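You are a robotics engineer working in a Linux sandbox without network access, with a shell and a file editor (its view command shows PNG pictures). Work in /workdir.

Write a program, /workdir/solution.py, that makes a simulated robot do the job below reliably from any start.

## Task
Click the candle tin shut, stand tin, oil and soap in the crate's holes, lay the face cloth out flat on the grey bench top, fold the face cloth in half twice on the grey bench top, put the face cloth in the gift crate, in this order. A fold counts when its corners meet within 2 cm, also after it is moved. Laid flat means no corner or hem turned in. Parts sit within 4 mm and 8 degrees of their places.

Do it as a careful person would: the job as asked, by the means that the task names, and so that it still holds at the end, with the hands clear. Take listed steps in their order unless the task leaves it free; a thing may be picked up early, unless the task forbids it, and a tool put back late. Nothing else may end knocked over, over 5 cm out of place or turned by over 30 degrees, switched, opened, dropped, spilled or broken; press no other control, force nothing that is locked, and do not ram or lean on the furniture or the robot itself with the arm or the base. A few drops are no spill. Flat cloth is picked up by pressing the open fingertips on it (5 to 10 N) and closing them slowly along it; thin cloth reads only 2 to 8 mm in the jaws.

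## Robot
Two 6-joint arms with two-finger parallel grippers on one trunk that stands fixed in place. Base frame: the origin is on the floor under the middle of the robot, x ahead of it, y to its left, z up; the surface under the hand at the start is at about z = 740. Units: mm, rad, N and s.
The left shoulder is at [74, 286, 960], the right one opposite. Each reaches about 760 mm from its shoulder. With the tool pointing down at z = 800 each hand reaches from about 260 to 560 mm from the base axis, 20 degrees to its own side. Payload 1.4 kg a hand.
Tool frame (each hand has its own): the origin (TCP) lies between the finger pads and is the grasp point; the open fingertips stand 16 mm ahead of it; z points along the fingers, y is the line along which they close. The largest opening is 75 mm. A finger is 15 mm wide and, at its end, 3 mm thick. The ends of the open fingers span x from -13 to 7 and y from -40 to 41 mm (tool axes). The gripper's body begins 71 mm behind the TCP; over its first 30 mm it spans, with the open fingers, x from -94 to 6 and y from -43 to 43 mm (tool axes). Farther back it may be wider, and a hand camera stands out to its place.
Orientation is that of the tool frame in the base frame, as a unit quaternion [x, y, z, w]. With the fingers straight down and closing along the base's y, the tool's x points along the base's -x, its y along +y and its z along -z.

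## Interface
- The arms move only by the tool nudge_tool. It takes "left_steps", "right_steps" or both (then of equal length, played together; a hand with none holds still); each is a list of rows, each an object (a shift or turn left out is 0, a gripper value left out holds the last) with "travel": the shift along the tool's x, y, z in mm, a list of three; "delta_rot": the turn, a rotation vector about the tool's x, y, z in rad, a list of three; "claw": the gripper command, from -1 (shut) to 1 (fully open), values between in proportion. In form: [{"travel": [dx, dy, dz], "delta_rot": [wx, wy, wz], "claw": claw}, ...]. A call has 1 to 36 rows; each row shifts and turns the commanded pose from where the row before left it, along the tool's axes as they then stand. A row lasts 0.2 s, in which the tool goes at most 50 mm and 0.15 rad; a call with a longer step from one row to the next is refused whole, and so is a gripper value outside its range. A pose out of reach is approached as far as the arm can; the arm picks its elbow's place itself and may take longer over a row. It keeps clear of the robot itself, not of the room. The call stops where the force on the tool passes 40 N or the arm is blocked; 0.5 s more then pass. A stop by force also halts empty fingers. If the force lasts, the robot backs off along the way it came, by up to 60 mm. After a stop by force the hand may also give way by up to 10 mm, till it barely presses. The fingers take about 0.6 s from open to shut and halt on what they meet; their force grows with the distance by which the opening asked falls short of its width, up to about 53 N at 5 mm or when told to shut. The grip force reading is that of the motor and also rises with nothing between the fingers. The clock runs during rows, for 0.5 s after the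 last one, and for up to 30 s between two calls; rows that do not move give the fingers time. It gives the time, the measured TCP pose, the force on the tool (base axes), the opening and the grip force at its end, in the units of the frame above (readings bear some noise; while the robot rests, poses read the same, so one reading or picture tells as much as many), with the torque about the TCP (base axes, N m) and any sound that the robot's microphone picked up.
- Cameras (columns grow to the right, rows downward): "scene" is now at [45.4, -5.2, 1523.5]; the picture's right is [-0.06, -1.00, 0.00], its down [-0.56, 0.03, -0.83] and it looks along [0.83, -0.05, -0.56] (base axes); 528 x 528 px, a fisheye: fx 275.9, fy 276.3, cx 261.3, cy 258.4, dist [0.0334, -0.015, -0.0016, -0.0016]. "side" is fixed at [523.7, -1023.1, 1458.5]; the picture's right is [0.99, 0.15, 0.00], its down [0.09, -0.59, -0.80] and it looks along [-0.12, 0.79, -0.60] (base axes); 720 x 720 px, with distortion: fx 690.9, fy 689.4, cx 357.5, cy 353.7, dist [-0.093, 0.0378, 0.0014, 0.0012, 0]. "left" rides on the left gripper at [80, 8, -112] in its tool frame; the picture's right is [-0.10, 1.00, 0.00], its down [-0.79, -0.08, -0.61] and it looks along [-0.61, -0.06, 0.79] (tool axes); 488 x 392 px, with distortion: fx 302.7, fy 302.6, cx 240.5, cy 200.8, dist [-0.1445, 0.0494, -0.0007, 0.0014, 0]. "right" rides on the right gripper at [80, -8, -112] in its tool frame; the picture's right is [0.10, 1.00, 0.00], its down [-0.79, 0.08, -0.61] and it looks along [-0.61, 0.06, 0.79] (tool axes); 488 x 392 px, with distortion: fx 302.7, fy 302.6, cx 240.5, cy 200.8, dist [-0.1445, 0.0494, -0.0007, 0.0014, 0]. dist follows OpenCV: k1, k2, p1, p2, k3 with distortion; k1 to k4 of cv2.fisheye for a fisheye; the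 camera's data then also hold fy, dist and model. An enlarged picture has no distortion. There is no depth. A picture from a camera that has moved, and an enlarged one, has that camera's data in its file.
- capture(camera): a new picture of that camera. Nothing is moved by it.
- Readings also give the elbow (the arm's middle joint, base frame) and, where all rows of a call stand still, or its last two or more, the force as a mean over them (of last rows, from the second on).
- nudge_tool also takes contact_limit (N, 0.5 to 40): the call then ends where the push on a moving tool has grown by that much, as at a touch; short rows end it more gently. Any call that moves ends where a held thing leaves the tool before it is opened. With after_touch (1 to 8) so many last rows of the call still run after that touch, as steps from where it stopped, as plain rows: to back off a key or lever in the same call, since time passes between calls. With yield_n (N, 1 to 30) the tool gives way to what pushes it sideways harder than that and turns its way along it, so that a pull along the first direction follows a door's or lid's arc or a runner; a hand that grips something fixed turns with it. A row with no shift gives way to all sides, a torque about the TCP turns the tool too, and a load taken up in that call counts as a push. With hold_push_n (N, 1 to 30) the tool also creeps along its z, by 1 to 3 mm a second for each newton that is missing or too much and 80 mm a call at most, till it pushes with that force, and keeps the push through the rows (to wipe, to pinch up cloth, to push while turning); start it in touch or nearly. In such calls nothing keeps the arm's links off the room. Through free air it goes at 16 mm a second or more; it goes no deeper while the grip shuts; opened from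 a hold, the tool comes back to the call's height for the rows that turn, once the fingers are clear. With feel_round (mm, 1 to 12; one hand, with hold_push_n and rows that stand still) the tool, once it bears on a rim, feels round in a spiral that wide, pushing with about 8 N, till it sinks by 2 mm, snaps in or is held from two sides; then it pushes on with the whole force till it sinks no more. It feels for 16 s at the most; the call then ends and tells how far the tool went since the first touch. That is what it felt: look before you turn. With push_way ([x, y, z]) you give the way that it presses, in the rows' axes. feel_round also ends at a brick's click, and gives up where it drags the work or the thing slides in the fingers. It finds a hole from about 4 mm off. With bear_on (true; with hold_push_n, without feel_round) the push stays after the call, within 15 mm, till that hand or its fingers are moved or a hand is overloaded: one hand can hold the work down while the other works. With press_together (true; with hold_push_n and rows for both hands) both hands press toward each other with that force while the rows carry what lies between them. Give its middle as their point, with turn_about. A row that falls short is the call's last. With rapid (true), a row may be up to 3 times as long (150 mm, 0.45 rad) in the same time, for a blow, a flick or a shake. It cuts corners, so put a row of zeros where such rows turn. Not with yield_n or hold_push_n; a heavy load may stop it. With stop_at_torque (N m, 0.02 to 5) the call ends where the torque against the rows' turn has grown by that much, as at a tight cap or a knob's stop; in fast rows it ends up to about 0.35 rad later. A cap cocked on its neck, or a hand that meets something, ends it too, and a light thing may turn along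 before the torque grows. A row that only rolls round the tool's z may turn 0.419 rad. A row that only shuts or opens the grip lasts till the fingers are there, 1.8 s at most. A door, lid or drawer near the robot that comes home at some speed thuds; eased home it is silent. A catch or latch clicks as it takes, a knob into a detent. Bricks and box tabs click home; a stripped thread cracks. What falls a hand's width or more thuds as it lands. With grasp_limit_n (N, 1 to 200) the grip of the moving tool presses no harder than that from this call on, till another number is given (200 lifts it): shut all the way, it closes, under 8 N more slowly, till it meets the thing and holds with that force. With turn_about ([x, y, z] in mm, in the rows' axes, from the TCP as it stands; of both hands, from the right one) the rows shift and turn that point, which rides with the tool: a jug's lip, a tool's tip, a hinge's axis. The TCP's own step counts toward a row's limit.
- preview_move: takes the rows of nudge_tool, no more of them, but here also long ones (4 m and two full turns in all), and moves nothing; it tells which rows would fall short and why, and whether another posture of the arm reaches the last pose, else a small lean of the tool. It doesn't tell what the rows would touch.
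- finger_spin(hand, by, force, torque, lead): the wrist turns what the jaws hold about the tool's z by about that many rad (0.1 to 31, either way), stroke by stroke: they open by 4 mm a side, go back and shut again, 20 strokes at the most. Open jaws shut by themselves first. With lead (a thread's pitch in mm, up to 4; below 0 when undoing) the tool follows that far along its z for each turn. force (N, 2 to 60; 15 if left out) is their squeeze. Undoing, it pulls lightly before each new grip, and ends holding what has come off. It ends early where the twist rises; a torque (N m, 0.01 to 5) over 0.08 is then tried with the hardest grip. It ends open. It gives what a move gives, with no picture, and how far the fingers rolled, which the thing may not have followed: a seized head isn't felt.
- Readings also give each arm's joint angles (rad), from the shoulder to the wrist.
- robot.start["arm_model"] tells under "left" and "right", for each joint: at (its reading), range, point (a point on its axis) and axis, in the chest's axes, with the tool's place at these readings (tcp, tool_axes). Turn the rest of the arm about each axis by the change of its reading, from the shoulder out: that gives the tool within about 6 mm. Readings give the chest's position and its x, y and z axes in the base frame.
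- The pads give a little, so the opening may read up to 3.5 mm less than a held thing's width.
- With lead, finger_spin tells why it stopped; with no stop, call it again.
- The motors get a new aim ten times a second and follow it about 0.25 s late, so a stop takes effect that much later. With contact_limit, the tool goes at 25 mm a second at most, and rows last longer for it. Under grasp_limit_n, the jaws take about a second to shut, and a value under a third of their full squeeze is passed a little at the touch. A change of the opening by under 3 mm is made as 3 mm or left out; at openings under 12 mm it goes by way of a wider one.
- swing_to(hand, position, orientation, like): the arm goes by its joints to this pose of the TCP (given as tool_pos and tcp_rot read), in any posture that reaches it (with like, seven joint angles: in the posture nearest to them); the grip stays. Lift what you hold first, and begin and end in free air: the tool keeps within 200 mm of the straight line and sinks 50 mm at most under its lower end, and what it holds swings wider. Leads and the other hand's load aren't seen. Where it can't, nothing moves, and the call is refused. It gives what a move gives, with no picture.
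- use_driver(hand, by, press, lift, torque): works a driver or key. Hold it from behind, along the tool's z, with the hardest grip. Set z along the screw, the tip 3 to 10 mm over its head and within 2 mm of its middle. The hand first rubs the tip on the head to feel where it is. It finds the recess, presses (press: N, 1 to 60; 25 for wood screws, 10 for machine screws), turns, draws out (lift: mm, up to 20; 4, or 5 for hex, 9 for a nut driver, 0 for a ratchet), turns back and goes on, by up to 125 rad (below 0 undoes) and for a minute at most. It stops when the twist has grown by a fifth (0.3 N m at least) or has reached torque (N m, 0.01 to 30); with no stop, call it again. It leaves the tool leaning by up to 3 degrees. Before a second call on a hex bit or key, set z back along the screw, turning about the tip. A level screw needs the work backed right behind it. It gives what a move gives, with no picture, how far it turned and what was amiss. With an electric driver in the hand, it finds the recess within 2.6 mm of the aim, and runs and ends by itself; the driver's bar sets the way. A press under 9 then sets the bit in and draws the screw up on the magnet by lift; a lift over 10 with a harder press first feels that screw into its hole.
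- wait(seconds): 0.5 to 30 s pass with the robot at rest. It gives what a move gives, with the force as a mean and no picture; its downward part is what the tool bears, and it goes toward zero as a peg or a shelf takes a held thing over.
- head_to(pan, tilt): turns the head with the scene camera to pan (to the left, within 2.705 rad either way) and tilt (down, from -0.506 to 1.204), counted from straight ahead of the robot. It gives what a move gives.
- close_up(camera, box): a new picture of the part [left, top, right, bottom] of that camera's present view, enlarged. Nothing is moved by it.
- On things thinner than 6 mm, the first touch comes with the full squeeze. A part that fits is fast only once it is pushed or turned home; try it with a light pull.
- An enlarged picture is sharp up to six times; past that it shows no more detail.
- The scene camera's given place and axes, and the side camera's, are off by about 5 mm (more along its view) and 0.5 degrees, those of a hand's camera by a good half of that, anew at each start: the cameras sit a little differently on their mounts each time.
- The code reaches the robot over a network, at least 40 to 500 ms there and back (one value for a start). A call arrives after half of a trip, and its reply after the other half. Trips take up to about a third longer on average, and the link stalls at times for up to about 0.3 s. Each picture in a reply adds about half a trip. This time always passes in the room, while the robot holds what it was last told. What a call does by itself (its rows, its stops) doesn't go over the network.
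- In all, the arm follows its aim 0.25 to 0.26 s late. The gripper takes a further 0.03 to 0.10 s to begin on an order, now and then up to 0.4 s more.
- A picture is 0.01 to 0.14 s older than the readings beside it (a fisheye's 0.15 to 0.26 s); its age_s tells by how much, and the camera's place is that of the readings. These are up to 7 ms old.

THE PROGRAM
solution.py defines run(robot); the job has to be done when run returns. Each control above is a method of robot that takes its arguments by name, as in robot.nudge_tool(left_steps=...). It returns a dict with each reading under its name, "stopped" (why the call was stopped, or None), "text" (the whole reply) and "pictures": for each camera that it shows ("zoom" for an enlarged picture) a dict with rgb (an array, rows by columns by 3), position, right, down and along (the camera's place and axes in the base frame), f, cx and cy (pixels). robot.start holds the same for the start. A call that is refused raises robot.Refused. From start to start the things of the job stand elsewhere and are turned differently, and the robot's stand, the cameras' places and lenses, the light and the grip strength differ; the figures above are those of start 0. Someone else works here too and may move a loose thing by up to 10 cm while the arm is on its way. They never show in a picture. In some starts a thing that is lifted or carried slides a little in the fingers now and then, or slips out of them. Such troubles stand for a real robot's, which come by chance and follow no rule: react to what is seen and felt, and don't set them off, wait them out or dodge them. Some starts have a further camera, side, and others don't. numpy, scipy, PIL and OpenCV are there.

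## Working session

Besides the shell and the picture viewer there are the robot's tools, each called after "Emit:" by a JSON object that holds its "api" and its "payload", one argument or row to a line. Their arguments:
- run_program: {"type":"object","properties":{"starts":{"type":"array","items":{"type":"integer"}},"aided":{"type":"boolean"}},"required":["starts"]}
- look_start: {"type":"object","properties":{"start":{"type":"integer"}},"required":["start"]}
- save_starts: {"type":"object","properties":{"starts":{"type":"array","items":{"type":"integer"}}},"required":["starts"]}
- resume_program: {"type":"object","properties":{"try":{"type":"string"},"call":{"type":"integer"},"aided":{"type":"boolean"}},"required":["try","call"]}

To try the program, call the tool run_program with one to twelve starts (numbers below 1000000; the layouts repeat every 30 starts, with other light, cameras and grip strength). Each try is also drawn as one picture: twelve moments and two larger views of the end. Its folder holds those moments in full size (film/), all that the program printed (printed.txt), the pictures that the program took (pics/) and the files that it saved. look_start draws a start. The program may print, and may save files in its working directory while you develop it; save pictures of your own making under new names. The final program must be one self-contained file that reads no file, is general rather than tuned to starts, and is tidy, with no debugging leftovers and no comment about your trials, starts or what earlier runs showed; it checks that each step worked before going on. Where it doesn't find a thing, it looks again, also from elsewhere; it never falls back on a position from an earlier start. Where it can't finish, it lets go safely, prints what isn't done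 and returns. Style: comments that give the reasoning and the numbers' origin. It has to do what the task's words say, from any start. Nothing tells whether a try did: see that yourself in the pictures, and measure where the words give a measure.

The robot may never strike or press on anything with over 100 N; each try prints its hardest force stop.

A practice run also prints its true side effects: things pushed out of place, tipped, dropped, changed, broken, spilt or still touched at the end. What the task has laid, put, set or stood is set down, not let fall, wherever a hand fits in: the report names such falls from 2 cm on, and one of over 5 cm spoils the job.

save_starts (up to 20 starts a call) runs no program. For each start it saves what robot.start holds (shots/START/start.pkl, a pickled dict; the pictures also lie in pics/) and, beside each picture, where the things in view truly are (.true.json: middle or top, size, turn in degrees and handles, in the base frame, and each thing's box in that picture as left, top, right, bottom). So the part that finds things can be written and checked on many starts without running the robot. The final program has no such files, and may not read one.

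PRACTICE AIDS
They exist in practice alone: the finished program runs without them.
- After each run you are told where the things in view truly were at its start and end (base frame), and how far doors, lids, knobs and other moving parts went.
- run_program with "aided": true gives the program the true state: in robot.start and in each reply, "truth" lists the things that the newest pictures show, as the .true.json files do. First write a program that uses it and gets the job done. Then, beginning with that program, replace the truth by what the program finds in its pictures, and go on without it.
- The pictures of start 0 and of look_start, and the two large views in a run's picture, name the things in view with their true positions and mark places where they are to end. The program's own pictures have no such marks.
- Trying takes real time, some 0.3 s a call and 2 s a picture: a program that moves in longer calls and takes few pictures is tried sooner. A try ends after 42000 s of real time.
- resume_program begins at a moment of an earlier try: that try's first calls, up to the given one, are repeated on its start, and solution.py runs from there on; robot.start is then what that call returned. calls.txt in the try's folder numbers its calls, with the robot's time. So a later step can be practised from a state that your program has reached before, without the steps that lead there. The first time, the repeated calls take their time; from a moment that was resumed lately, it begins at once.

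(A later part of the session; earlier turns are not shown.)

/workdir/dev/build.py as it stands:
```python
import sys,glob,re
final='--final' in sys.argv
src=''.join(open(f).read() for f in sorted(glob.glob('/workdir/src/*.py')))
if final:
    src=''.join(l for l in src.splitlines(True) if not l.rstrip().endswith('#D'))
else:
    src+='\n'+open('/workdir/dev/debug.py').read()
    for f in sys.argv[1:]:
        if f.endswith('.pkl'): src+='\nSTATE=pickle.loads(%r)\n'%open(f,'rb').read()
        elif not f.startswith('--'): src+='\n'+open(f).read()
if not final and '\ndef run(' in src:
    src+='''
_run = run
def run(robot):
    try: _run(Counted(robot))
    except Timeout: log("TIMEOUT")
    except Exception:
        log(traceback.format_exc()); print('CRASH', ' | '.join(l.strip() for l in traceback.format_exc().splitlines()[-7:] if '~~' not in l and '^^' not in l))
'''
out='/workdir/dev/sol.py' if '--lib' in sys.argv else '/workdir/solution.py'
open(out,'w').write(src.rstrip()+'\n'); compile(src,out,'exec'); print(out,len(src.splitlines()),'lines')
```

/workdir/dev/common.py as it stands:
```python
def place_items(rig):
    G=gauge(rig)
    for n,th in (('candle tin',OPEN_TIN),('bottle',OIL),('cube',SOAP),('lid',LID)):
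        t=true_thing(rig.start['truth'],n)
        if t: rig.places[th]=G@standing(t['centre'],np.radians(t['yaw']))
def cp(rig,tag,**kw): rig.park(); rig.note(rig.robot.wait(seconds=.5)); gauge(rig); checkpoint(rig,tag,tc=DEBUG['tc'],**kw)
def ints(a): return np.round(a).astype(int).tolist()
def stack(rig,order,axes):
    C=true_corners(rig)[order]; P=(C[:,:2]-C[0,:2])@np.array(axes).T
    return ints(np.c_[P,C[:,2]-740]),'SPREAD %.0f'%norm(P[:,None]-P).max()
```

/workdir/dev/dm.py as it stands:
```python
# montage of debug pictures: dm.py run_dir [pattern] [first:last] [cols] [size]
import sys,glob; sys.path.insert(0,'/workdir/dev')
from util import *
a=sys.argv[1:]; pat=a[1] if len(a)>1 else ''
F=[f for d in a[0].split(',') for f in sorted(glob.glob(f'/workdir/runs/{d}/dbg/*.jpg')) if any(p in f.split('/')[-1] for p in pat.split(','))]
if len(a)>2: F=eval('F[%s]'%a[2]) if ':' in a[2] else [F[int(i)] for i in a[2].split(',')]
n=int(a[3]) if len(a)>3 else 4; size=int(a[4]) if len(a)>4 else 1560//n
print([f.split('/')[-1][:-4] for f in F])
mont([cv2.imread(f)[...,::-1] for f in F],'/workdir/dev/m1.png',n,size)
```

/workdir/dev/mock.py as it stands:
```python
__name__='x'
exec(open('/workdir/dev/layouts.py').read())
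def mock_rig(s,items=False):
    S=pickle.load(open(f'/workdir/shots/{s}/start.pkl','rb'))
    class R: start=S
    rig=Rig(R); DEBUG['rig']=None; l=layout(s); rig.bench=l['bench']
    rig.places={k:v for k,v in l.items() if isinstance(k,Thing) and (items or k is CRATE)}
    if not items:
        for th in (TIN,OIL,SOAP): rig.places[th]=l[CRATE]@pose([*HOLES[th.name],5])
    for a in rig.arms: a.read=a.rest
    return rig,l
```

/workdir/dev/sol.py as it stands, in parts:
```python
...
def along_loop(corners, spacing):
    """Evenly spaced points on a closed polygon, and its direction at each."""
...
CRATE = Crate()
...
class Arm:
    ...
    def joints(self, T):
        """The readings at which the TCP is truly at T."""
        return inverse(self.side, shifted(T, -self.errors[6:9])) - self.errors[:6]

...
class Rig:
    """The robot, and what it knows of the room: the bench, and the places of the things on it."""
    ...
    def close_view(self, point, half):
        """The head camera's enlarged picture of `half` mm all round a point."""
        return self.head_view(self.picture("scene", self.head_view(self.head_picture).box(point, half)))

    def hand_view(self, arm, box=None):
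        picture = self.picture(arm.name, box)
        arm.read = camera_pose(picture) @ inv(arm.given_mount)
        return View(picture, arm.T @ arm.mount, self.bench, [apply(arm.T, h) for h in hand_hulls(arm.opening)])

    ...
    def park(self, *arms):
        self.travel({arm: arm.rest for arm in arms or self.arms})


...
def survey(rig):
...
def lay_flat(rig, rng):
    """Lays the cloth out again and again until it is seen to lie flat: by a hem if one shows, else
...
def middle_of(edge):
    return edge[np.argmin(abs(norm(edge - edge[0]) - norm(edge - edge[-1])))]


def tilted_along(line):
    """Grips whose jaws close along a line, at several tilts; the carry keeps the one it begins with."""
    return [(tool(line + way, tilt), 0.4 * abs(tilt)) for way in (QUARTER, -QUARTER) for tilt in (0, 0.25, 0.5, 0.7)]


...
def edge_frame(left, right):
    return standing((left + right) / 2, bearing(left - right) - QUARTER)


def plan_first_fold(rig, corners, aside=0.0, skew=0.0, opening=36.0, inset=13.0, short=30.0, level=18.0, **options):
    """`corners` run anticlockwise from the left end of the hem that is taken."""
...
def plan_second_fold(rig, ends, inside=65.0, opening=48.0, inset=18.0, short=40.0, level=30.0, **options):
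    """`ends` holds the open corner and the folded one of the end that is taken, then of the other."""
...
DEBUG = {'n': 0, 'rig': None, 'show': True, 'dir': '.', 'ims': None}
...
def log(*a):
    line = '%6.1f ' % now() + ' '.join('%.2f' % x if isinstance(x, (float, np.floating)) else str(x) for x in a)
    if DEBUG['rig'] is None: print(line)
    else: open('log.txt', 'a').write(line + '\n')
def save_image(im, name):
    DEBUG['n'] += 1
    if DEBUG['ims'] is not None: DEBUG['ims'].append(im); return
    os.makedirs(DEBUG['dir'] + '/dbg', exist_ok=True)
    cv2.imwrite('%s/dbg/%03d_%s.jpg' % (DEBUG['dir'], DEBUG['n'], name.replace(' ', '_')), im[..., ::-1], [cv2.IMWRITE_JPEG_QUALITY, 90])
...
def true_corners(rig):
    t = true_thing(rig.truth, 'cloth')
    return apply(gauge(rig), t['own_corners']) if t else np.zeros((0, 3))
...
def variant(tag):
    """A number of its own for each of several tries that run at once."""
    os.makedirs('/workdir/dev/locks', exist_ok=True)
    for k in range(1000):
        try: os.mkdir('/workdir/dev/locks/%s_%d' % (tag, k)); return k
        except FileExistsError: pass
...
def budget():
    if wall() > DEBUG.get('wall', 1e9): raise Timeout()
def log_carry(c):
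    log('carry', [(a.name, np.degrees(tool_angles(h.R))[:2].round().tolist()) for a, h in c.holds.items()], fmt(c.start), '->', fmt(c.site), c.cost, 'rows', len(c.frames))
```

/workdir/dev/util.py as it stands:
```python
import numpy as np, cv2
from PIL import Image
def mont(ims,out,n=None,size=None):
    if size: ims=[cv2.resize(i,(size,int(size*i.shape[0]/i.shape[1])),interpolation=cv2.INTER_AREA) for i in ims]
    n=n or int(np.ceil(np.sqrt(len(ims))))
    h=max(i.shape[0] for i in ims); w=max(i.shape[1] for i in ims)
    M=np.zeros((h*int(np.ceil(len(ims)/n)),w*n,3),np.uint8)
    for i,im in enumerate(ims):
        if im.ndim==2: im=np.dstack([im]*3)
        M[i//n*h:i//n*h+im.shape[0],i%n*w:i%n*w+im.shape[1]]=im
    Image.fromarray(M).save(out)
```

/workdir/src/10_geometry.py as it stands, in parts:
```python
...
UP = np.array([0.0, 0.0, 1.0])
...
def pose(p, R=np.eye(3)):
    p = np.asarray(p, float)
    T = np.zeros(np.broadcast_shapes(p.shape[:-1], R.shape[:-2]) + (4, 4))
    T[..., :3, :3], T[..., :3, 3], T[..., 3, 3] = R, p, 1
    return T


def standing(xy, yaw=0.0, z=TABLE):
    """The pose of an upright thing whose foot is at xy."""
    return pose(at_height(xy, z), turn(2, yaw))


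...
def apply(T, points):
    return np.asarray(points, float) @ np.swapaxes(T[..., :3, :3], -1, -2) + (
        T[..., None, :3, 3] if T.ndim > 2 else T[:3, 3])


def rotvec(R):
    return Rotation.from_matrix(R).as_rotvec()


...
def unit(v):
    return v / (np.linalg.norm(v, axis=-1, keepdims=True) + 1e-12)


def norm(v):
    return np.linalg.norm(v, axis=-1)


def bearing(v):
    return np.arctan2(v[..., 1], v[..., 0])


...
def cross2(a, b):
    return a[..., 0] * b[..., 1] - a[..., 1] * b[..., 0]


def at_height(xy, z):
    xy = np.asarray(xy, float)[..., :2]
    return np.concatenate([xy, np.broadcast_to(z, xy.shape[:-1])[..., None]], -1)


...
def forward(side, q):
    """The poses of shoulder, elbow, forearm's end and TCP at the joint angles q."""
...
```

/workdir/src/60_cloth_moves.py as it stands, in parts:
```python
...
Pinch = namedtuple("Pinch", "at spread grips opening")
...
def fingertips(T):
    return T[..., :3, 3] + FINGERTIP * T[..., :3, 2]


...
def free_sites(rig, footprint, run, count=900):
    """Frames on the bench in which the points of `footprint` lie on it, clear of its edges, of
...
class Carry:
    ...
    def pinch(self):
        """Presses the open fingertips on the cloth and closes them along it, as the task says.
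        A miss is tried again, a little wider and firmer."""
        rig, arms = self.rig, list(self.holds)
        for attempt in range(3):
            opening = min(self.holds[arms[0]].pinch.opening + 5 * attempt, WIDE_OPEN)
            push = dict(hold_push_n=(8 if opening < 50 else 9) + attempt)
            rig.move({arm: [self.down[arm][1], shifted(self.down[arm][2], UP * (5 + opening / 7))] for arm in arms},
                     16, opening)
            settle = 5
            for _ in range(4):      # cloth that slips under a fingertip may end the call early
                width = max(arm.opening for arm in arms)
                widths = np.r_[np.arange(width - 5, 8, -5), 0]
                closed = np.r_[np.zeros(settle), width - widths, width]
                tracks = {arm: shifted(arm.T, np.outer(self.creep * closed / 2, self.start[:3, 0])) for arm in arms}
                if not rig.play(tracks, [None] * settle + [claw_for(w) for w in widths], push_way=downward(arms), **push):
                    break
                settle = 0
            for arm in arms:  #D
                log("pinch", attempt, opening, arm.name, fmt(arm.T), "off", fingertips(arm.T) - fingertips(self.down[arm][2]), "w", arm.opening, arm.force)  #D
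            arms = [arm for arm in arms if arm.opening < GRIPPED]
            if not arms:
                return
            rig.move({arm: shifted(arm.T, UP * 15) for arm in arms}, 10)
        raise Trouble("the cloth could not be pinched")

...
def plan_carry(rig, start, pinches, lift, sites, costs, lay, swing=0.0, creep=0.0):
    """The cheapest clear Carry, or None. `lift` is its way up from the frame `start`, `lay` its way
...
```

```bash
cd /workdir && d=$(ls -d runs/023*) && cat $d/log.txt | cut -c1-200 && python3 dev/dm.py $(basename $d) cloth,s_ : 4
```

```text
 127.3 CLOTH area 1.01 sides [299. 298. 289. 293.] true 0.98 [297. 284. 291. 296.] 748.00
 127.3 carry [('left', [-90.0, 14.0]), ('right', [90.0, 0.0])] [304.8   1.4 740. ] [4. 0.] -> [556.2  -4.9 740. ] [2.3 0. ] 0.26 rows 16
 140.3 pinch 0 36.00 left [297.6 136.6 758.1] [-86.3  14.6   0.1] off [ 2.3 -1.4  1.1] w 4.00 [-0.8  1.5  8.7]
 140.3 pinch 0 36.00 right [ 320.2 -133.9  757.3] [94.2 -0.6 -1.9] off [ 6.6 -2.9  1.3] w 4.00 [0.7 1.9 9.7]
 155.3 CLOTH area 0.53 sides [165. 302. 150. 289.] true 0.51 [286.  17. 296.  32.] 757.00
 156.9 CHECKPOINT half call 84
 156.9 carry [('left', [90.0, 40.0])] [534.5 126.7 740. ] [-93.2   0. ] -> [ 542.8 -109.5  740. ] [-88.9   0. ] 0.44 rows 16
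 168.0 pinch 0 48.00 left [541.5 119.4 757. ] [-0.8 44.8 -2.5] off [18.2 -8.2  1.8] w 7.60 [-3.   0.1  9.2]
 183.0 CLOTH area 0.29 sides [153. 162. 137. 159.] true 0.29 [30. 14. 32. 21.] 776.00
 184.7 CHECKPOINT quarter call 97
['001_cloth', '002_s_pinched', '003_s_laid', '004_cloth', '005_s_pinched', '006_s_laid', '007_cloth']
```

View /workdir/dev/m1.png

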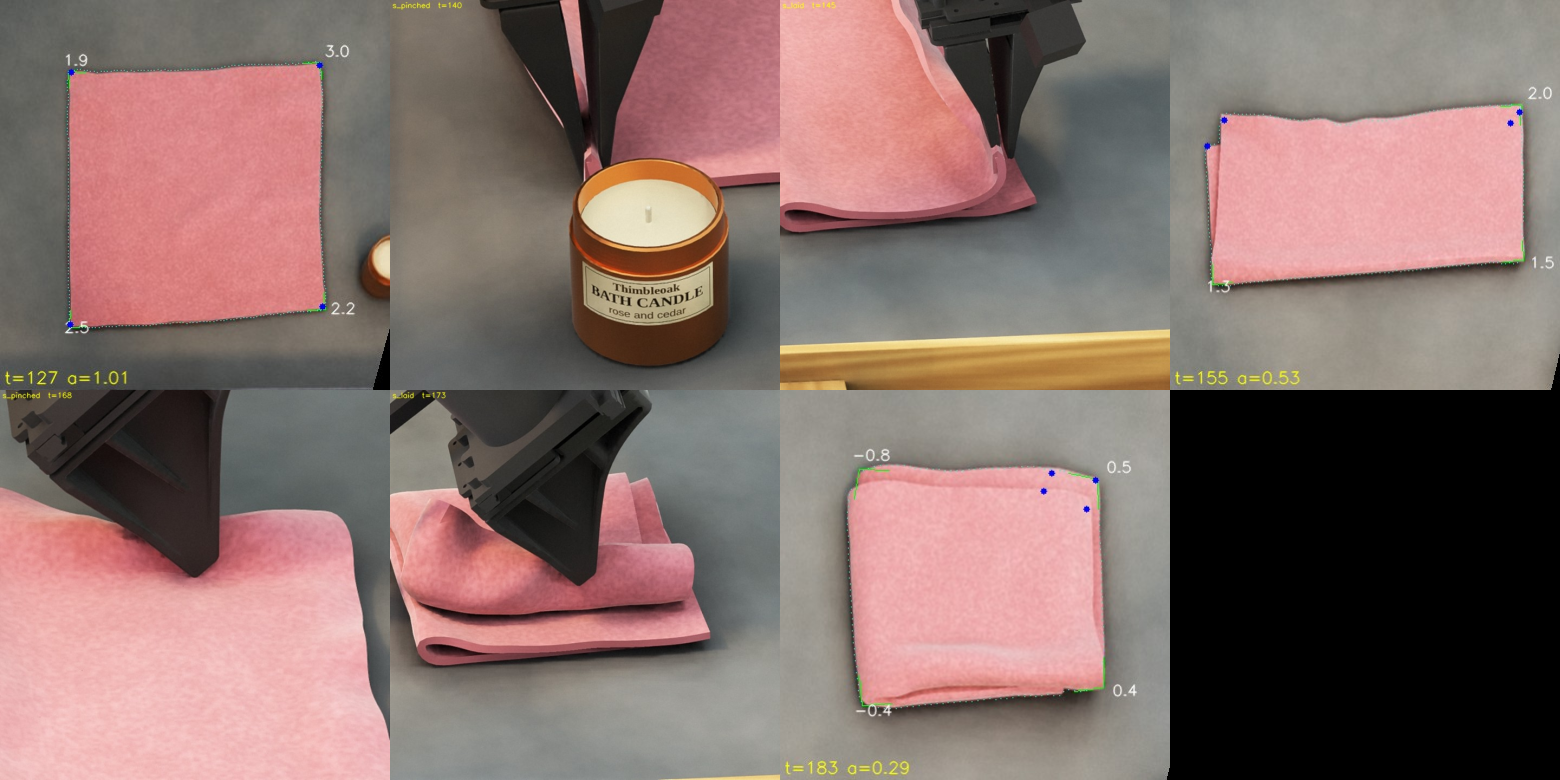

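```bash
cd /workdir
cat > dev/fx.py <<'E'
def save_view(rig,v,name,**kw):
    save_image(v.rgb.astype(np.uint8),name)
    pickle.dump(dict(rgb=v.rgb.astype(np.uint8),focal=v.focal,centre=v.centre,radial=v.radial,tangential=v.tangential,T=v.T,bench=rig.bench,crate=rig.places[CRATE],C=true_corners(rig),arms=[a.T for a in rig.arms],**kw),open('dbg/%03d_%s.pkl'%(DEBUG['n'],name),'wb'))
def trace(rig,tag):
    if 'frame' in DEBUG:
        F,order,name=DEBUG['frame']; arms=DEBUG.get('arms',[])
        log('  T',name,tag,[a.opening for a in arms],ints(apply(inv(F),true_corners(rig)[order])),[ints(apply(inv(F),fingertips(a.T))) for a in arms])
        if tag in ('laid','pinched') and name!='re':
            save_view(rig,rig.close_view(F[:3,3],200 if name=='f1' else 130),name+'_head_'+tag,F=F)
            if tag=='laid':
                for a in arms: save_view(rig,rig.hand_view(a),name+'_hand_'+tag,F=F)
def strip_ends(o,way,side):
    k=np.argmax([(middle_of(e)-o.centre)@way for e in o.edges]); r,l,nl,nr=np.roll(o.rim[o.quad],-k,0)
    return np.array([l,nl,r,nr] if side>0 else [r,nr,l,nl])
def near_first(o):
    return np.roll(o.rim[o.quad],-np.argmin([middle_of(e)[0] for e in o.edges]),0)
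def go(rig,cy,F,order,name,*args):
    log_carry(cy); DEBUG['frame']=(F,order,name); DEBUG['arms']=sorted(cy.holds,key=lambda a:-a.side); trace(rig,'before')
    try: cy.run(*args); o=look_at_cloth(rig); trace(rig,'after')
    finally: del DEBUG['frame']
    return o
def fold1(rig,o,drift=(12,3,4),**P):
    Q=near_first(o); a,b,c,d=Q; cy=plan_first_fold(rig,Q,**P)
    C=true_corners(rig); idx=[int(np.argmin(norm(C[:,:2]-q))) for q in Q]; ia,ib,ic,id_=idx
    log('outline err',ints(Q-C[idx,:2])); F=edge_frame(d,c); o=go(rig,cy,F,idx,'f1',drift)
    C=apply(inv(F),true_corners(rig)); log('RES1',P,'L',ints(C[ia]-C[id_]),'R',ints(C[ib]-C[ic]),'sides',ints(o.sides))
    return o,cy.site[:2,0],idx
def axes_frame(p,axes): return pose(at_height(p,740),np.array([np.r_[axes[0],0],np.r_[axes[1],0],UP]).T)
def fold2(rig,o,way,idx,side,drift=(12,0,4),release=44.,**P):
    ia,ib,ic,id_=idx; order=[ic,ib,ia,id_] if side>0 else [id_,ia,ib,ic]; ends=strip_ends(o,way,side)
    cy=plan_second_fold(rig,ends,**P); axes=[cy.site[:2,0],cy.site[:2,1]*np.sign(cy.site[:2,1]@way)]
    F=axes_frame(ends[2],axes); log('ends',ints(apply(inv(F),at_height(ends,740))[:,:2])); o=go(rig,cy,F,order,'f2',drift,release)
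    log('RES2',P,*stack(rig,order,axes),'sides',ints(o.sides))
    return o,order,axes
def plan_shift(rig,o,axes,over=0.,inside=8,opening=60.,aside=0.):
    end,side=axes; mids=[middle_of(e) for e in o.edges]; mid=lambda w:mids[np.argmax([(m-o.centre)@w for m in mids])]
    L=125; p=mid(-end); way=unit(mid(end)-p); p=p+inside*way+aside*side
    sites=free_sites(rig,[(-40,-100),(170,-100),(170,100),(-40,100)],[(180,-85),(180,85)],3000)
    costs=norm(apply(sites,[(70,0,0)])[:,0,:2]-(430,0))/100; b=np.argsort(costs)[:200]
    lay=[(L+15,L+60),(L+12,L+20),(.8*L,.88*L,0,.3*over),(.48*L,.56*L,0,.7*over),(.2*L,40,0,over),(0,20,0,over)]
    return plan_carry(rig,standing(p,bearing(way)),[Pinch((0,0),(0,0),tilted_along(0),opening)],[(5,50),(40,130),(60,L+70)],sites[b],costs[b],lay)
def relay(rig,o,order,axes,**P):
    cy=plan_shift(rig,o,axes,**P); F=axes_frame(cy.start[:2,3],axes); new=[(cy.site@inv(cy.start))[:2,:2]@a for a in axes]
    old=globals()['trace']
    def tr(rig,tag): log('  S',tag,[a.opening for a in cy.holds],*stack(rig,order,axes if tag in ('before','pinched') else new))
    globals()['trace']=tr
    try: o=go(rig,cy,F,order,'re',(-8,0,4),50.)
    finally: globals()['trace']=old
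    log('RES3',P,*stack(rig,order,new),'sides',ints(o.sides)); return o,new
E
cat > dev/c9.py <<'E'
def cycle(rig,o,rng,n):
    a,b,c,d=near_first(o); ml,mr=(a+d)/2,(b+c)/2; pl={s:plan_second_fold(rig,np.array([d,ml,c,mr] if s>0 else [c,mr,d,ml]),short=70.) for s in (1,-1)}
    side=min(pl,key=lambda s:pl[s].cost if pl[s] else 99)
    o,way,idx=fold1(rig,o,aside=-8.*side,short=52.); cp(rig,'half%d'%n,way=way,idx=idx,side=side)
    o,order,axes=fold2(rig,o,way,idx,side,short=70.,inside=float(rng.choice([50,70]))); cp(rig,'quarter%d'%n,order=order,axes=axes)
    for rep in range(2):
        budget(); C=true_corners(rig)[order][:,:2]
        if norm(C[:,None]-C).max()>45: break
        o,axes=relay(rig,o,order,axes,inside=float(rng.choice([4,14])),opening=float(rng.choice([52,64])))
def run(robot):
    DEBUG['wall']=2700
    rig=Rig(robot); survey(rig); place_items(rig); cp(rig,'cal'); rng=np.random.default_rng(variant('c9'))
    for n in range(4):
        o=lay_flat(rig,rng); cp(rig,'flat%d'%n); DEBUG['wall']=3300
        try: cycle(rig,o,rng,n)
        except Exception: log(traceback.format_exc())
        DEBUG['wall']=2700
E
python3 - <<'E'
p='/workdir/src/60_cloth_moves.py'; s=open(p).read()
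s=s.replace('''            settle = 5
''','''            trace(rig, "down")  #D
            settle = 5
''')
open(p,'w').write(s)
E
cat > /tmp/d.py <<'E'
exec(open('/workdir/dev/mock.py').read()); exec(open('/workdir/dev/common.py').read()); exec(open('/workdir/dev/fx.py').read()); exec(open('/workdir/dev/c9.py').read())
class Fake(Outline):
    def __init__(s,P):
        P=np.asarray(P)[:,:2]; P=P if cross2(P[1]-P[0],P[2]-P[1])>0 else P[::-1]; s.rim=along_loop(P,2.)[0]; s.centre=P.mean(0); s.area=abs(cross2(P,np.roll(P,-1,0)).sum())/2
rig,l=mock_rig(10); seq=[Fake([(400,150),(400,-150),(550,-150),(550,150)]),Fake([(400,0),(400,-150),(550,-150),(550,0)])]; 
C=np.array([(250,150,743),(250,-150,743),(550,-150,743),(550,150,743.)]); true_corners=lambda r:C; cp=lambda *a,**k:0; save_view=lambda *a,**k:0; rig.close_view=rig.hand_view=lambda *a:0
def look_at_cloth(rig):
    global C
    rig.park()
    if len(seq)==1: C=np.array([(550,-150,743.)]*4)
    return seq.pop(0) if len(seq)>1 else seq[0]
def play(tracks,claws=None,**k):
    for a,tr in tracks.items():
        aims=np.concatenate([a.read[None],forward(a.side,a.joints(np.asarray(tr)))[-1]]); m=inv(aims[:-1])@aims[1:]
        assert norm(m[:,:3,3]).max()<50 and norm(rotvec(m[:,:3,:3])).max()<.15,(norm(m[:,:3,3]),norm(rotvec(m[:,:3,:3]))); a.read=aims[-1]; assert claws is None or len(claws)<=len(tr)
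rig.play=play
cycle(rig,Fake(C),np.random.default_rng(0),0)
E
python3 dev/build.py --lib && python3 /tmp/d.py | grep -v "pinch \|  T\|  S" | cut -c1-200; python3 dev/build.py dev/common.py dev/fx.py dev/c9.py
```

```text
/workdir/dev/sol.py 1698 lines
   0.0 outline err [[1, 0], [0, 1], [-1, 0], [0, -1]]
   0.0 carry [('left', [-90.0, 0.0]), ('right', [90.0, 14.0])] [263.5   0.5 740. ] [-0.2  0. ] -> [497.5  -8.3 740. ] [-0.2  0. ] 0.10 rows 16
   0.0 RES1 {'aside': -8.0, 'short': 52.0} L [-300, -1, 0] R [-300, -1, 0] sides [149, 299, 149, 299]
   0.0 ends [[-299, -1], [-299, -150], [0, 0], [0, -149]]
   0.0 carry [('left', [90.0, 29.0])] [479.9 131.5 740. ] [-90.4   0. ] -> [479.5 -79.5 740. ] [-90.4   0. ] 0.20 rows 15
   0.0 RES2 {'short': 70.0, 'inside': 70.0} [[0, 0, 3], [0, 0, 3], [0, 0, 3], [0, 0, 3]] SPREAD 0 sides [149, 149, 149, 149]
   0.0 carry [('left', [90.0, 14.0])] [475. -14. 740.] [-90.   0.] -> [493.5 -12.7 740. ] [168.2   0. ] 0.15 rows 37
   0.0 RES3 {'inside': 14.0, 'opening': 64.0} [[0, 0, 3], [0, 0, 3], [0, 0, 3], [0, 0, 3]] SPREAD 0 sides [149, 149, 149, 149]
   0.0 carry [('right', [-90.0, 14.0])] [546. -75. 740.] [-180.    0.] -> [493.5 -12.7 740. ] [168.2   0. ] 0.15 rows 31
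   0.0 RES3 {'inside': 4.0, 'opening': 52.0} [[0, 0, 3], [0, 0, 3], [0, 0, 3], [0, 0, 3]] SPREAD 0 sides [149, 149, 149, 149]
/workdir/solution.py 1784 lines
```

```bash
cd /workdir && ls && ls dev src && wc -l solution.py src/*.py dev/*.py && cat dev/c9.py
```

```text
dbg
dev
pics
runs
shots
solution.py
src
start0
dev:
base0.py
build.py
c0.py
c1.py
c2.py
c3.py
c4.py
c5.py
c6.py
c7.py
c8.py
c9.py
cal.pkl
cm.py
common.py
cv1.py
cv2_.py
debug.py
dm.py
e1.py
e2.py
e3.py
e4.py
e5.py
fit0.py
fit1.py
fit2.py
fx.py
kin0.py
layouts.py
locks
m1.png
m2.png
m3.png
mock.py
mont.py
old_folds.py
shape.py
sol.py
summ.py
t1.py
t2.py
t3.py
t_ik.py
util.py
x1.py

src:
10_geometry.py
15_things.py
20_camera.py
30_robot.py
40_survey.py
55_cloth_sight.py
60_cloth_moves.py
65_cloth_work.py
  1784 solution.py
   248 src/10_geometry.py
    92 src/15_things.py
   281 src/20_camera.py
   286 src/30_robot.py
   181 src/40_survey.py
   122 src/55_cloth_sight.py
   222 src/60_cloth_moves.py
   168 src/65_cloth_work.py
    84 dev/base0.py
    21 dev/build.py
   119 dev/c0.py
    11 dev/c1.py
    22 dev/c2.py
    14 dev/c3.py
     9 dev/c4.py
     7 dev/c5.py
    62 dev/c6.py
    56 dev/c7.py
    45 dev/c8.py
    17 dev/c9.py
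     9 dev/cm.py
    10 dev/common.py
    26 dev/cv1.py
    24 dev/cv2_.py
    97 dev/debug.py
     9 dev/dm.py
    23 dev/e1.py
    30 dev/e2.py
     8 dev/e3.py
    16 dev/e4.py
    18 dev/e5.py
    83 dev/fit0.py
    18 dev/fit1.py
    27 dev/fit2.py
    49 dev/fx.py
    43 dev/kin0.py
    29 dev/layouts.py
    11 dev/mock.py
     9 dev/mont.py
    45 dev/old_folds.py
    44 dev/shape.py
  1698 dev/sol.py
    11 dev/summ.py
    21 dev/t1.py
    29 dev/t2.py
    35 dev/t3.py
     7 dev/t_ik.py
    11 dev/util.py
     4 dev/x1.py
  6295 total
def cycle(rig,o,rng,n):
    a,b,c,d=near_first(o); ml,mr=(a+d)/2,(b+c)/2; pl={s:plan_second_fold(rig,np.array([d,ml,c,mr] if s>0 else [c,mr,d,ml]),short=70.) for s in (1,-1)}
    side=min(pl,key=lambda s:pl[s].cost if pl[s] else 99)
    o,way,idx=fold1(rig,o,aside=-8.*side,short=52.); cp(rig,'half%d'%n,way=way,idx=idx,side=side)
    o,order,axes=fold2(rig,o,way,idx,side,short=70.,inside=float(rng.choice([50,70]))); cp(rig,'quarter%d'%n,order=order,axes=axes)
    for rep in range(2):
        budget(); C=true_corners(rig)[order][:,:2]
        if norm(C[:,None]-C).max()>45: break
        o,axes=relay(rig,o,order,axes,inside=float(rng.choice([4,14])),opening=float(rng.choice([52,64])))
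def run(robot):
    DEBUG['wall']=2700
    rig=Rig(robot); survey(rig); place_items(rig); cp(rig,'cal'); rng=np.random.default_rng(variant('c9'))
    for n in range(4):
        o=lay_flat(rig,rng); cp(rig,'flat%d'%n); DEBUG['wall']=3300
        try: cycle(rig,o,rng,n)
        except Exception: log(traceback.format_exc())
        DEBUG['wall']=2700
```

```bash
cd /workdir && cat dev/fx.py dev/common.py dev/debug.py
```

```text
def save_view(rig,v,name,**kw):
    save_image(v.rgb.astype(np.uint8),name)
    pickle.dump(dict(rgb=v.rgb.astype(np.uint8),focal=v.focal,centre=v.centre,radial=v.radial,tangential=v.tangential,T=v.T,bench=rig.bench,crate=rig.places[CRATE],C=true_corners(rig),arms=[a.T for a in rig.arms],**kw),open('dbg/%03d_%s.pkl'%(DEBUG['n'],name),'wb'))
def trace(rig,tag):
    if 'frame' in DEBUG:
        F,order,name=DEBUG['frame']; arms=DEBUG.get('arms',[])
        log('  T',name,tag,[a.opening for a in arms],ints(apply(inv(F),true_corners(rig)[order])),[ints(apply(inv(F),fingertips(a.T))) for a in arms])
        if tag in ('laid','pinched') and name!='re':
            save_view(rig,rig.close_view(F[:3,3],200 if name=='f1' else 130),name+'_head_'+tag,F=F)
            if tag=='laid':
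                for a in arms: save_view(rig,rig.hand_view(a),name+'_hand_'+tag,F=F)
def strip_ends(o,way,side):
    k=np.argmax([(middle_of(e)-o.centre)@way for e in o.edges]); r,l,nl,nr=np.roll(o.rim[o.quad],-k,0)
    return np.array([l,nl,r,nr] if side>0 else [r,nr,l,nl])
def near_first(o):
    return np.roll(o.rim[o.quad],-np.argmin([middle_of(e)[0] for e in o.edges]),0)
def go(rig,cy,F,order,name,*args):
    log_carry(cy); DEBUG['frame']=(F,order,name); DEBUG['arms']=sorted(cy.holds,key=lambda a:-a.side); trace(rig,'before')
    try: cy.run(*args); o=look_at_cloth(rig); trace(rig,'after')
    finally: del DEBUG['frame']
    return o
def fold1(rig,o,drift=(12,3,4),**P):
    Q=near_first(o); a,b,c,d=Q; cy=plan_first_fold(rig,Q,**P)
    C=true_corners(rig); idx=[int(np.argmin(norm(C[:,:2]-q))) for q in Q]; ia,ib,ic,id_=idx
    log('outline err',ints(Q-C[idx,:2])); F=edge_frame(d,c); o=go(rig,cy,F,idx,'f1',drift)
    C=apply(inv(F),true_corners(rig)); log('RES1',P,'L',ints(C[ia]-C[id_]),'R',ints(C[ib]-C[ic]),'sides',ints(o.sides))
    return o,cy.site[:2,0],idx
def axes_frame(p,axes): return pose(at_height(p,740),np.array([np.r_[axes[0],0],np.r_[axes[1],0],UP]).T)
def fold2(rig,o,way,idx,side,drift=(12,0,4),release=44.,**P):
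    ia,ib,ic,id_=idx; order=[ic,ib,ia,id_] if side>0 else [id_,ia,ib,ic]; ends=strip_ends(o,way,side)
    cy=plan_second_fold(rig,ends,**P); axes=[cy.site[:2,0],cy.site[:2,1]*np.sign(cy.site[:2,1]@way)]
    F=axes_frame(ends[2],axes); log('ends',ints(apply(inv(F),at_height(ends,740))[:,:2])); o=go(rig,cy,F,order,'f2',drift,release)
    log('RES2',P,*stack(rig,order,axes),'sides',ints(o.sides))
    return o,order,axes
def plan_shift(rig,o,axes,over=0.,inside=8,opening=60.,aside=0.):
    end,side=axes; mids=[middle_of(e) for e in o.edges]; mid=lambda w:mids[np.argmax([(m-o.centre)@w for m in mids])]
    L=125; p=mid(-end); way=unit(mid(end)-p); p=p+inside*way+aside*side
    sites=free_sites(rig,[(-40,-100),(170,-100),(170,100),(-40,100)],[(180,-85),(180,85)],3000)
    costs=norm(apply(sites,[(70,0,0)])[:,0,:2]-(430,0))/100; b=np.argsort(costs)[:200]
    lay=[(L+15,L+60),(L+12,L+20),(.8*L,.88*L,0,.3*over),(.48*L,.56*L,0,.7*over),(.2*L,40,0,over),(0,20,0,over)]
    return plan_carry(rig,standing(p,bearing(way)),[Pinch((0,0),(0,0),tilted_along(0),opening)],[(5,50),(40,130),(60,L+70)],sites[b],costs[b],lay)
def relay(rig,o,order,axes,**P):
    cy=plan_shift(rig,o,axes,**P); F=axes_frame(cy.start[:2,3],axes); new=[(cy.site@inv(cy.start))[:2,:2]@a for a in axes]
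    old=globals()['trace']
    def tr(rig,tag): log('  S',tag,[a.opening for a in cy.holds],*stack(rig,order,axes if tag in ('before','pinched') else new))
    globals()['trace']=tr
    try: o=go(rig,cy,F,order,'re',(-8,0,4),50.)
    finally: globals()['trace']=old
    log('RES3',P,*stack(rig,order,new),'sides',ints(o.sides)); return o,new
def place_items(rig):
    G=gauge(rig)
    for n,th in (('candle tin',OPEN_TIN),('bottle',OIL),('cube',SOAP),('lid',LID)):
        t=true_thing(rig.start['truth'],n)
        if t: rig.places[th]=G@standing(t['centre'],np.radians(t['yaw']))
def cp(rig,tag,**kw): rig.park(); rig.note(rig.robot.wait(seconds=.5)); gauge(rig); checkpoint(rig,tag,tc=DEBUG['tc'],**kw)
def ints(a): return np.round(a).astype(int).tolist()
def stack(rig,order,axes):
    C=true_corners(rig)[order]; P=(C[:,:2]-C[0,:2])@np.array(axes).T
    return ints(np.c_[P,C[:,2]-740]),'SPREAD %.0f'%norm(P[:,None]-P).max()

# ---- development only
import os, pickle, time, traceback
np.set_printoptions(precision=1, suppress=True, linewidth=190)
DEBUG = {'n': 0, 'rig': None, 'show': True, 'dir': '.', 'ims': None}
def now():
    return DEBUG['rig'].time if DEBUG['rig'] is not None else 0.0
def log(*a):
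    line = '%6.1f ' % now() + ' '.join('%.2f' % x if isinstance(x, (float, np.floating)) else str(x) for x in a)
    if DEBUG['rig'] is None: print(line)
    else: open('log.txt', 'a').write(line + '\n')
def save_image(im, name):
    DEBUG['n'] += 1
    if DEBUG['ims'] is not None: DEBUG['ims'].append(im); return
    os.makedirs(DEBUG['dir'] + '/dbg', exist_ok=True)
    cv2.imwrite('%s/dbg/%03d_%s.jpg' % (DEBUG['dir'], DEBUG['n'], name.replace(' ', '_')), im[..., ::-1], [cv2.IMWRITE_JPEG_QUALITY, 90])
def show(view, points, name, note=''):
    if not DEBUG['show']: return
    im = view.rgb.astype(np.uint8).copy()
    for p in np.clip(view.pixels(points), -1e4, 1e4).reshape(-1, 2): cv2.circle(im, (int(p[0] * 8), int(p[1] * 8)), 5, (0, 255, 255), -1, cv2.LINE_AA, 3)
    cv2.putText(im, '%s %s t=%.0f' % (name, '%.2f' % note if isinstance(note, (float, np.floating)) else note, now()), (4, 14), 0, 0.45, (255, 255, 0), 1, cv2.LINE_AA)
    save_image(im, name)
def fmt(T):
    return '%s %s' % (T[:3, 3], np.degrees(tool_angles(T[:3, :3])) if T[2, 2] < 0.2 else np.degrees([yaw_of(T), lean_of(T)]))
def true_thing(T, name):
    for t in T or []:
        if t['name'].endswith(name) and 'centre' in t: return t
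STATE = None
class Counted:
    def __init__(s, r): s._r = r; s.start = r.start; s.Refused = r.Refused; s.n = STATE['n'] if STATE else 0
    def __getattr__(s, k):
        f = getattr(s._r, k)
        def g(**kw):
            s.n += 1; return f(**kw)
        return g
def all_things(): return {t.name: t for t in (CRATE, LID, OPEN_TIN, TIN, OIL, SOAP)}
def checkpoint(rig, tag, **extra):
    """Call right after a call that gives readings."""
    if not hasattr(rig.robot, 'n'): return
    hp = dict(rig.head_picture); hp['rgb'] = np.zeros((1, 1, 3), np.uint8)
    S = dict(n=rig.robot.n, arms=[dict(a.__dict__, held=a.held.name if a.held else None) for a in rig.arms], head_error=rig.head_error, bench=rig.bench,
             places={k.name: v for k, v in rig.places.items()}, cloth=rig.cloth, head_picture=hp, extra=extra, time=rig.time,
             more={k: v for k, v in rig.__dict__.items() if k in ('crate_home',)})
    pickle.dump(S, open('state_%s.pkl' % tag, 'wb')); log('CHECKPOINT', tag, 'call', rig.robot.n)
def restore(robot):
    rig = Rig.__new__(Rig); S = STATE; rig.robot = robot; rig.arms = []
    for d in S['arms']:
        a = Arm.__new__(Arm); a.__dict__.update(d); a.held = all_things().get(d['held']); rig.arms.append(a)
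    rig.head_error, rig.bench, rig.cloth, rig.head_picture, rig.time = S['head_error'], S['bench'], S['cloth'], S['head_picture'], S['time']
    rig.head_picture['rgb'] = np.zeros((528, 528, 3), np.uint8); rig.__dict__.update(S.get('more', {}))
    rig.places = {all_things()[k]: v for k, v in S['places'].items()}; rig.truth = None; rig.start = robot.start; DEBUG['rig'] = rig
    rig.__dict__.update(S['extra'].get('attrs', {}))
    return rig
SIDE_CAM = {}
def side_shot(rig, point, half, name='side'):
    if 'pic' not in SIDE_CAM: SIDE_CAM['pic'] = rig.picture('side')
    v = View(SIDE_CAM['pic'], camera_pose(SIDE_CAM['pic']))
    pic = rig.picture('side', v.box(np.asarray(point, float), half)); show(View(pic, camera_pose(pic)), np.zeros((0, 3)), 's_' + name)
def gauge(rig):
    if 'tc' not in DEBUG: DEBUG['tc'] = STATE['extra'].get('tc') if STATE else true_thing(rig.start.get('truth'), 'crate')
    tc = true_thing(rig.truth, 'crate') or DEBUG['tc']
    return rig.places[CRATE] @ inv(standing(tc['centre'], np.radians(tc['yaw']))) if tc else np.eye(4)
def true_corners(rig):
    t = true_thing(rig.truth, 'cloth')
    return apply(gauge(rig), t['own_corners']) if t else np.zeros((0, 3))
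def trace(rig, tag):
    log(tag, [a.opening for a in rig.arms], np.round(true_corners(rig) - [0, 0, 740]).astype(int).tolist())
def draw_outline(o, size=390, C=(), note=''):
    half = max(norm(o.rim - o.centre).max() + 15, 130); cell = 2 * half / size
    im, grid = plan_view(o.view, o.view.rgb, o.centre, half, cell, TABLE + 3); im = np.ascontiguousarray(im[::-1, ::-1]).astype(np.uint8)
    P = lambda p: tuple(int(v) for v in (o.centre + half - np.asarray(p)[:2])[::-1] / cell)
    for p in o.rim[::2]: cv2.circle(im, P(p), 0, (0, 255, 255))
    for c in o.corners:
        if c.merit < -1.5: continue
        cv2.line(im, P(c.xy), P(c.xy + 20 * c.first), (0, 255, 0)); cv2.line(im, P(c.xy), P(c.xy + 20 * c.second), (0, 255, 0))
        q = np.clip(P(c.xy - 6 * (c.first + c.second)), (0, 10), size - 30); cv2.putText(im, '%.1f' % c.merit, tuple(map(int, q)), 0, .5, (255, 255, 255), 1, cv2.LINE_AA)
    for p in C: cv2.circle(im, P(p), 3, (0, 0, 255), -1)
    cv2.putText(im, note, (4, size - 6), 0, .55, (255, 255, 0), 1, cv2.LINE_AA)
    return im
def show_cloth(rig, o):
    C = true_corners(rig); t = true_thing(rig.truth, 'cloth') or {}
    log('CLOTH area %.2f' % (o.area / CLOTH ** 2), 'sides', o.sides.round(), 'true', t.get('lies_open'), norm(C - np.roll(C, -1, 0))[:4].round(), t.get('top_z'))
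    save_image(draw_outline(o, 390, C, 't=%.0f a=%.2f' % (now(), o.area / CLOTH ** 2)), 'cloth')
    v = o.view; pickle.dump(dict(rgb=v.rgb.astype(np.uint8), f=v.focal[0], cx=v.centre[0] + .5, cy=v.centre[1] + .5, T=v.T, bench=rig.bench, crate=rig.places[CRATE], C=C, truth=t), open('dbg/%03d_cloth.pkl' % DEBUG['n'], 'wb'))
def variant(tag):
    """A number of its own for each of several tries that run at once."""
    os.makedirs('/workdir/dev/locks', exist_ok=True)
    for k in range(1000):
        try: os.mkdir('/workdir/dev/locks/%s_%d' % (tag, k)); return k
        except FileExistsError: pass
WALL0 = time.time()
def wall(): return time.time() - WALL0
class Timeout(BaseException): pass
def budget():
    if wall() > DEBUG.get('wall', 1e9): raise Timeout()
def log_carry(c):
    log('carry', [(a.name, np.degrees(tool_angles(h.R))[:2].round().tolist()) for a, h in c.holds.items()], fmt(c.start), '->', fmt(c.site), c.cost, 'rows', len(c.frames))
```

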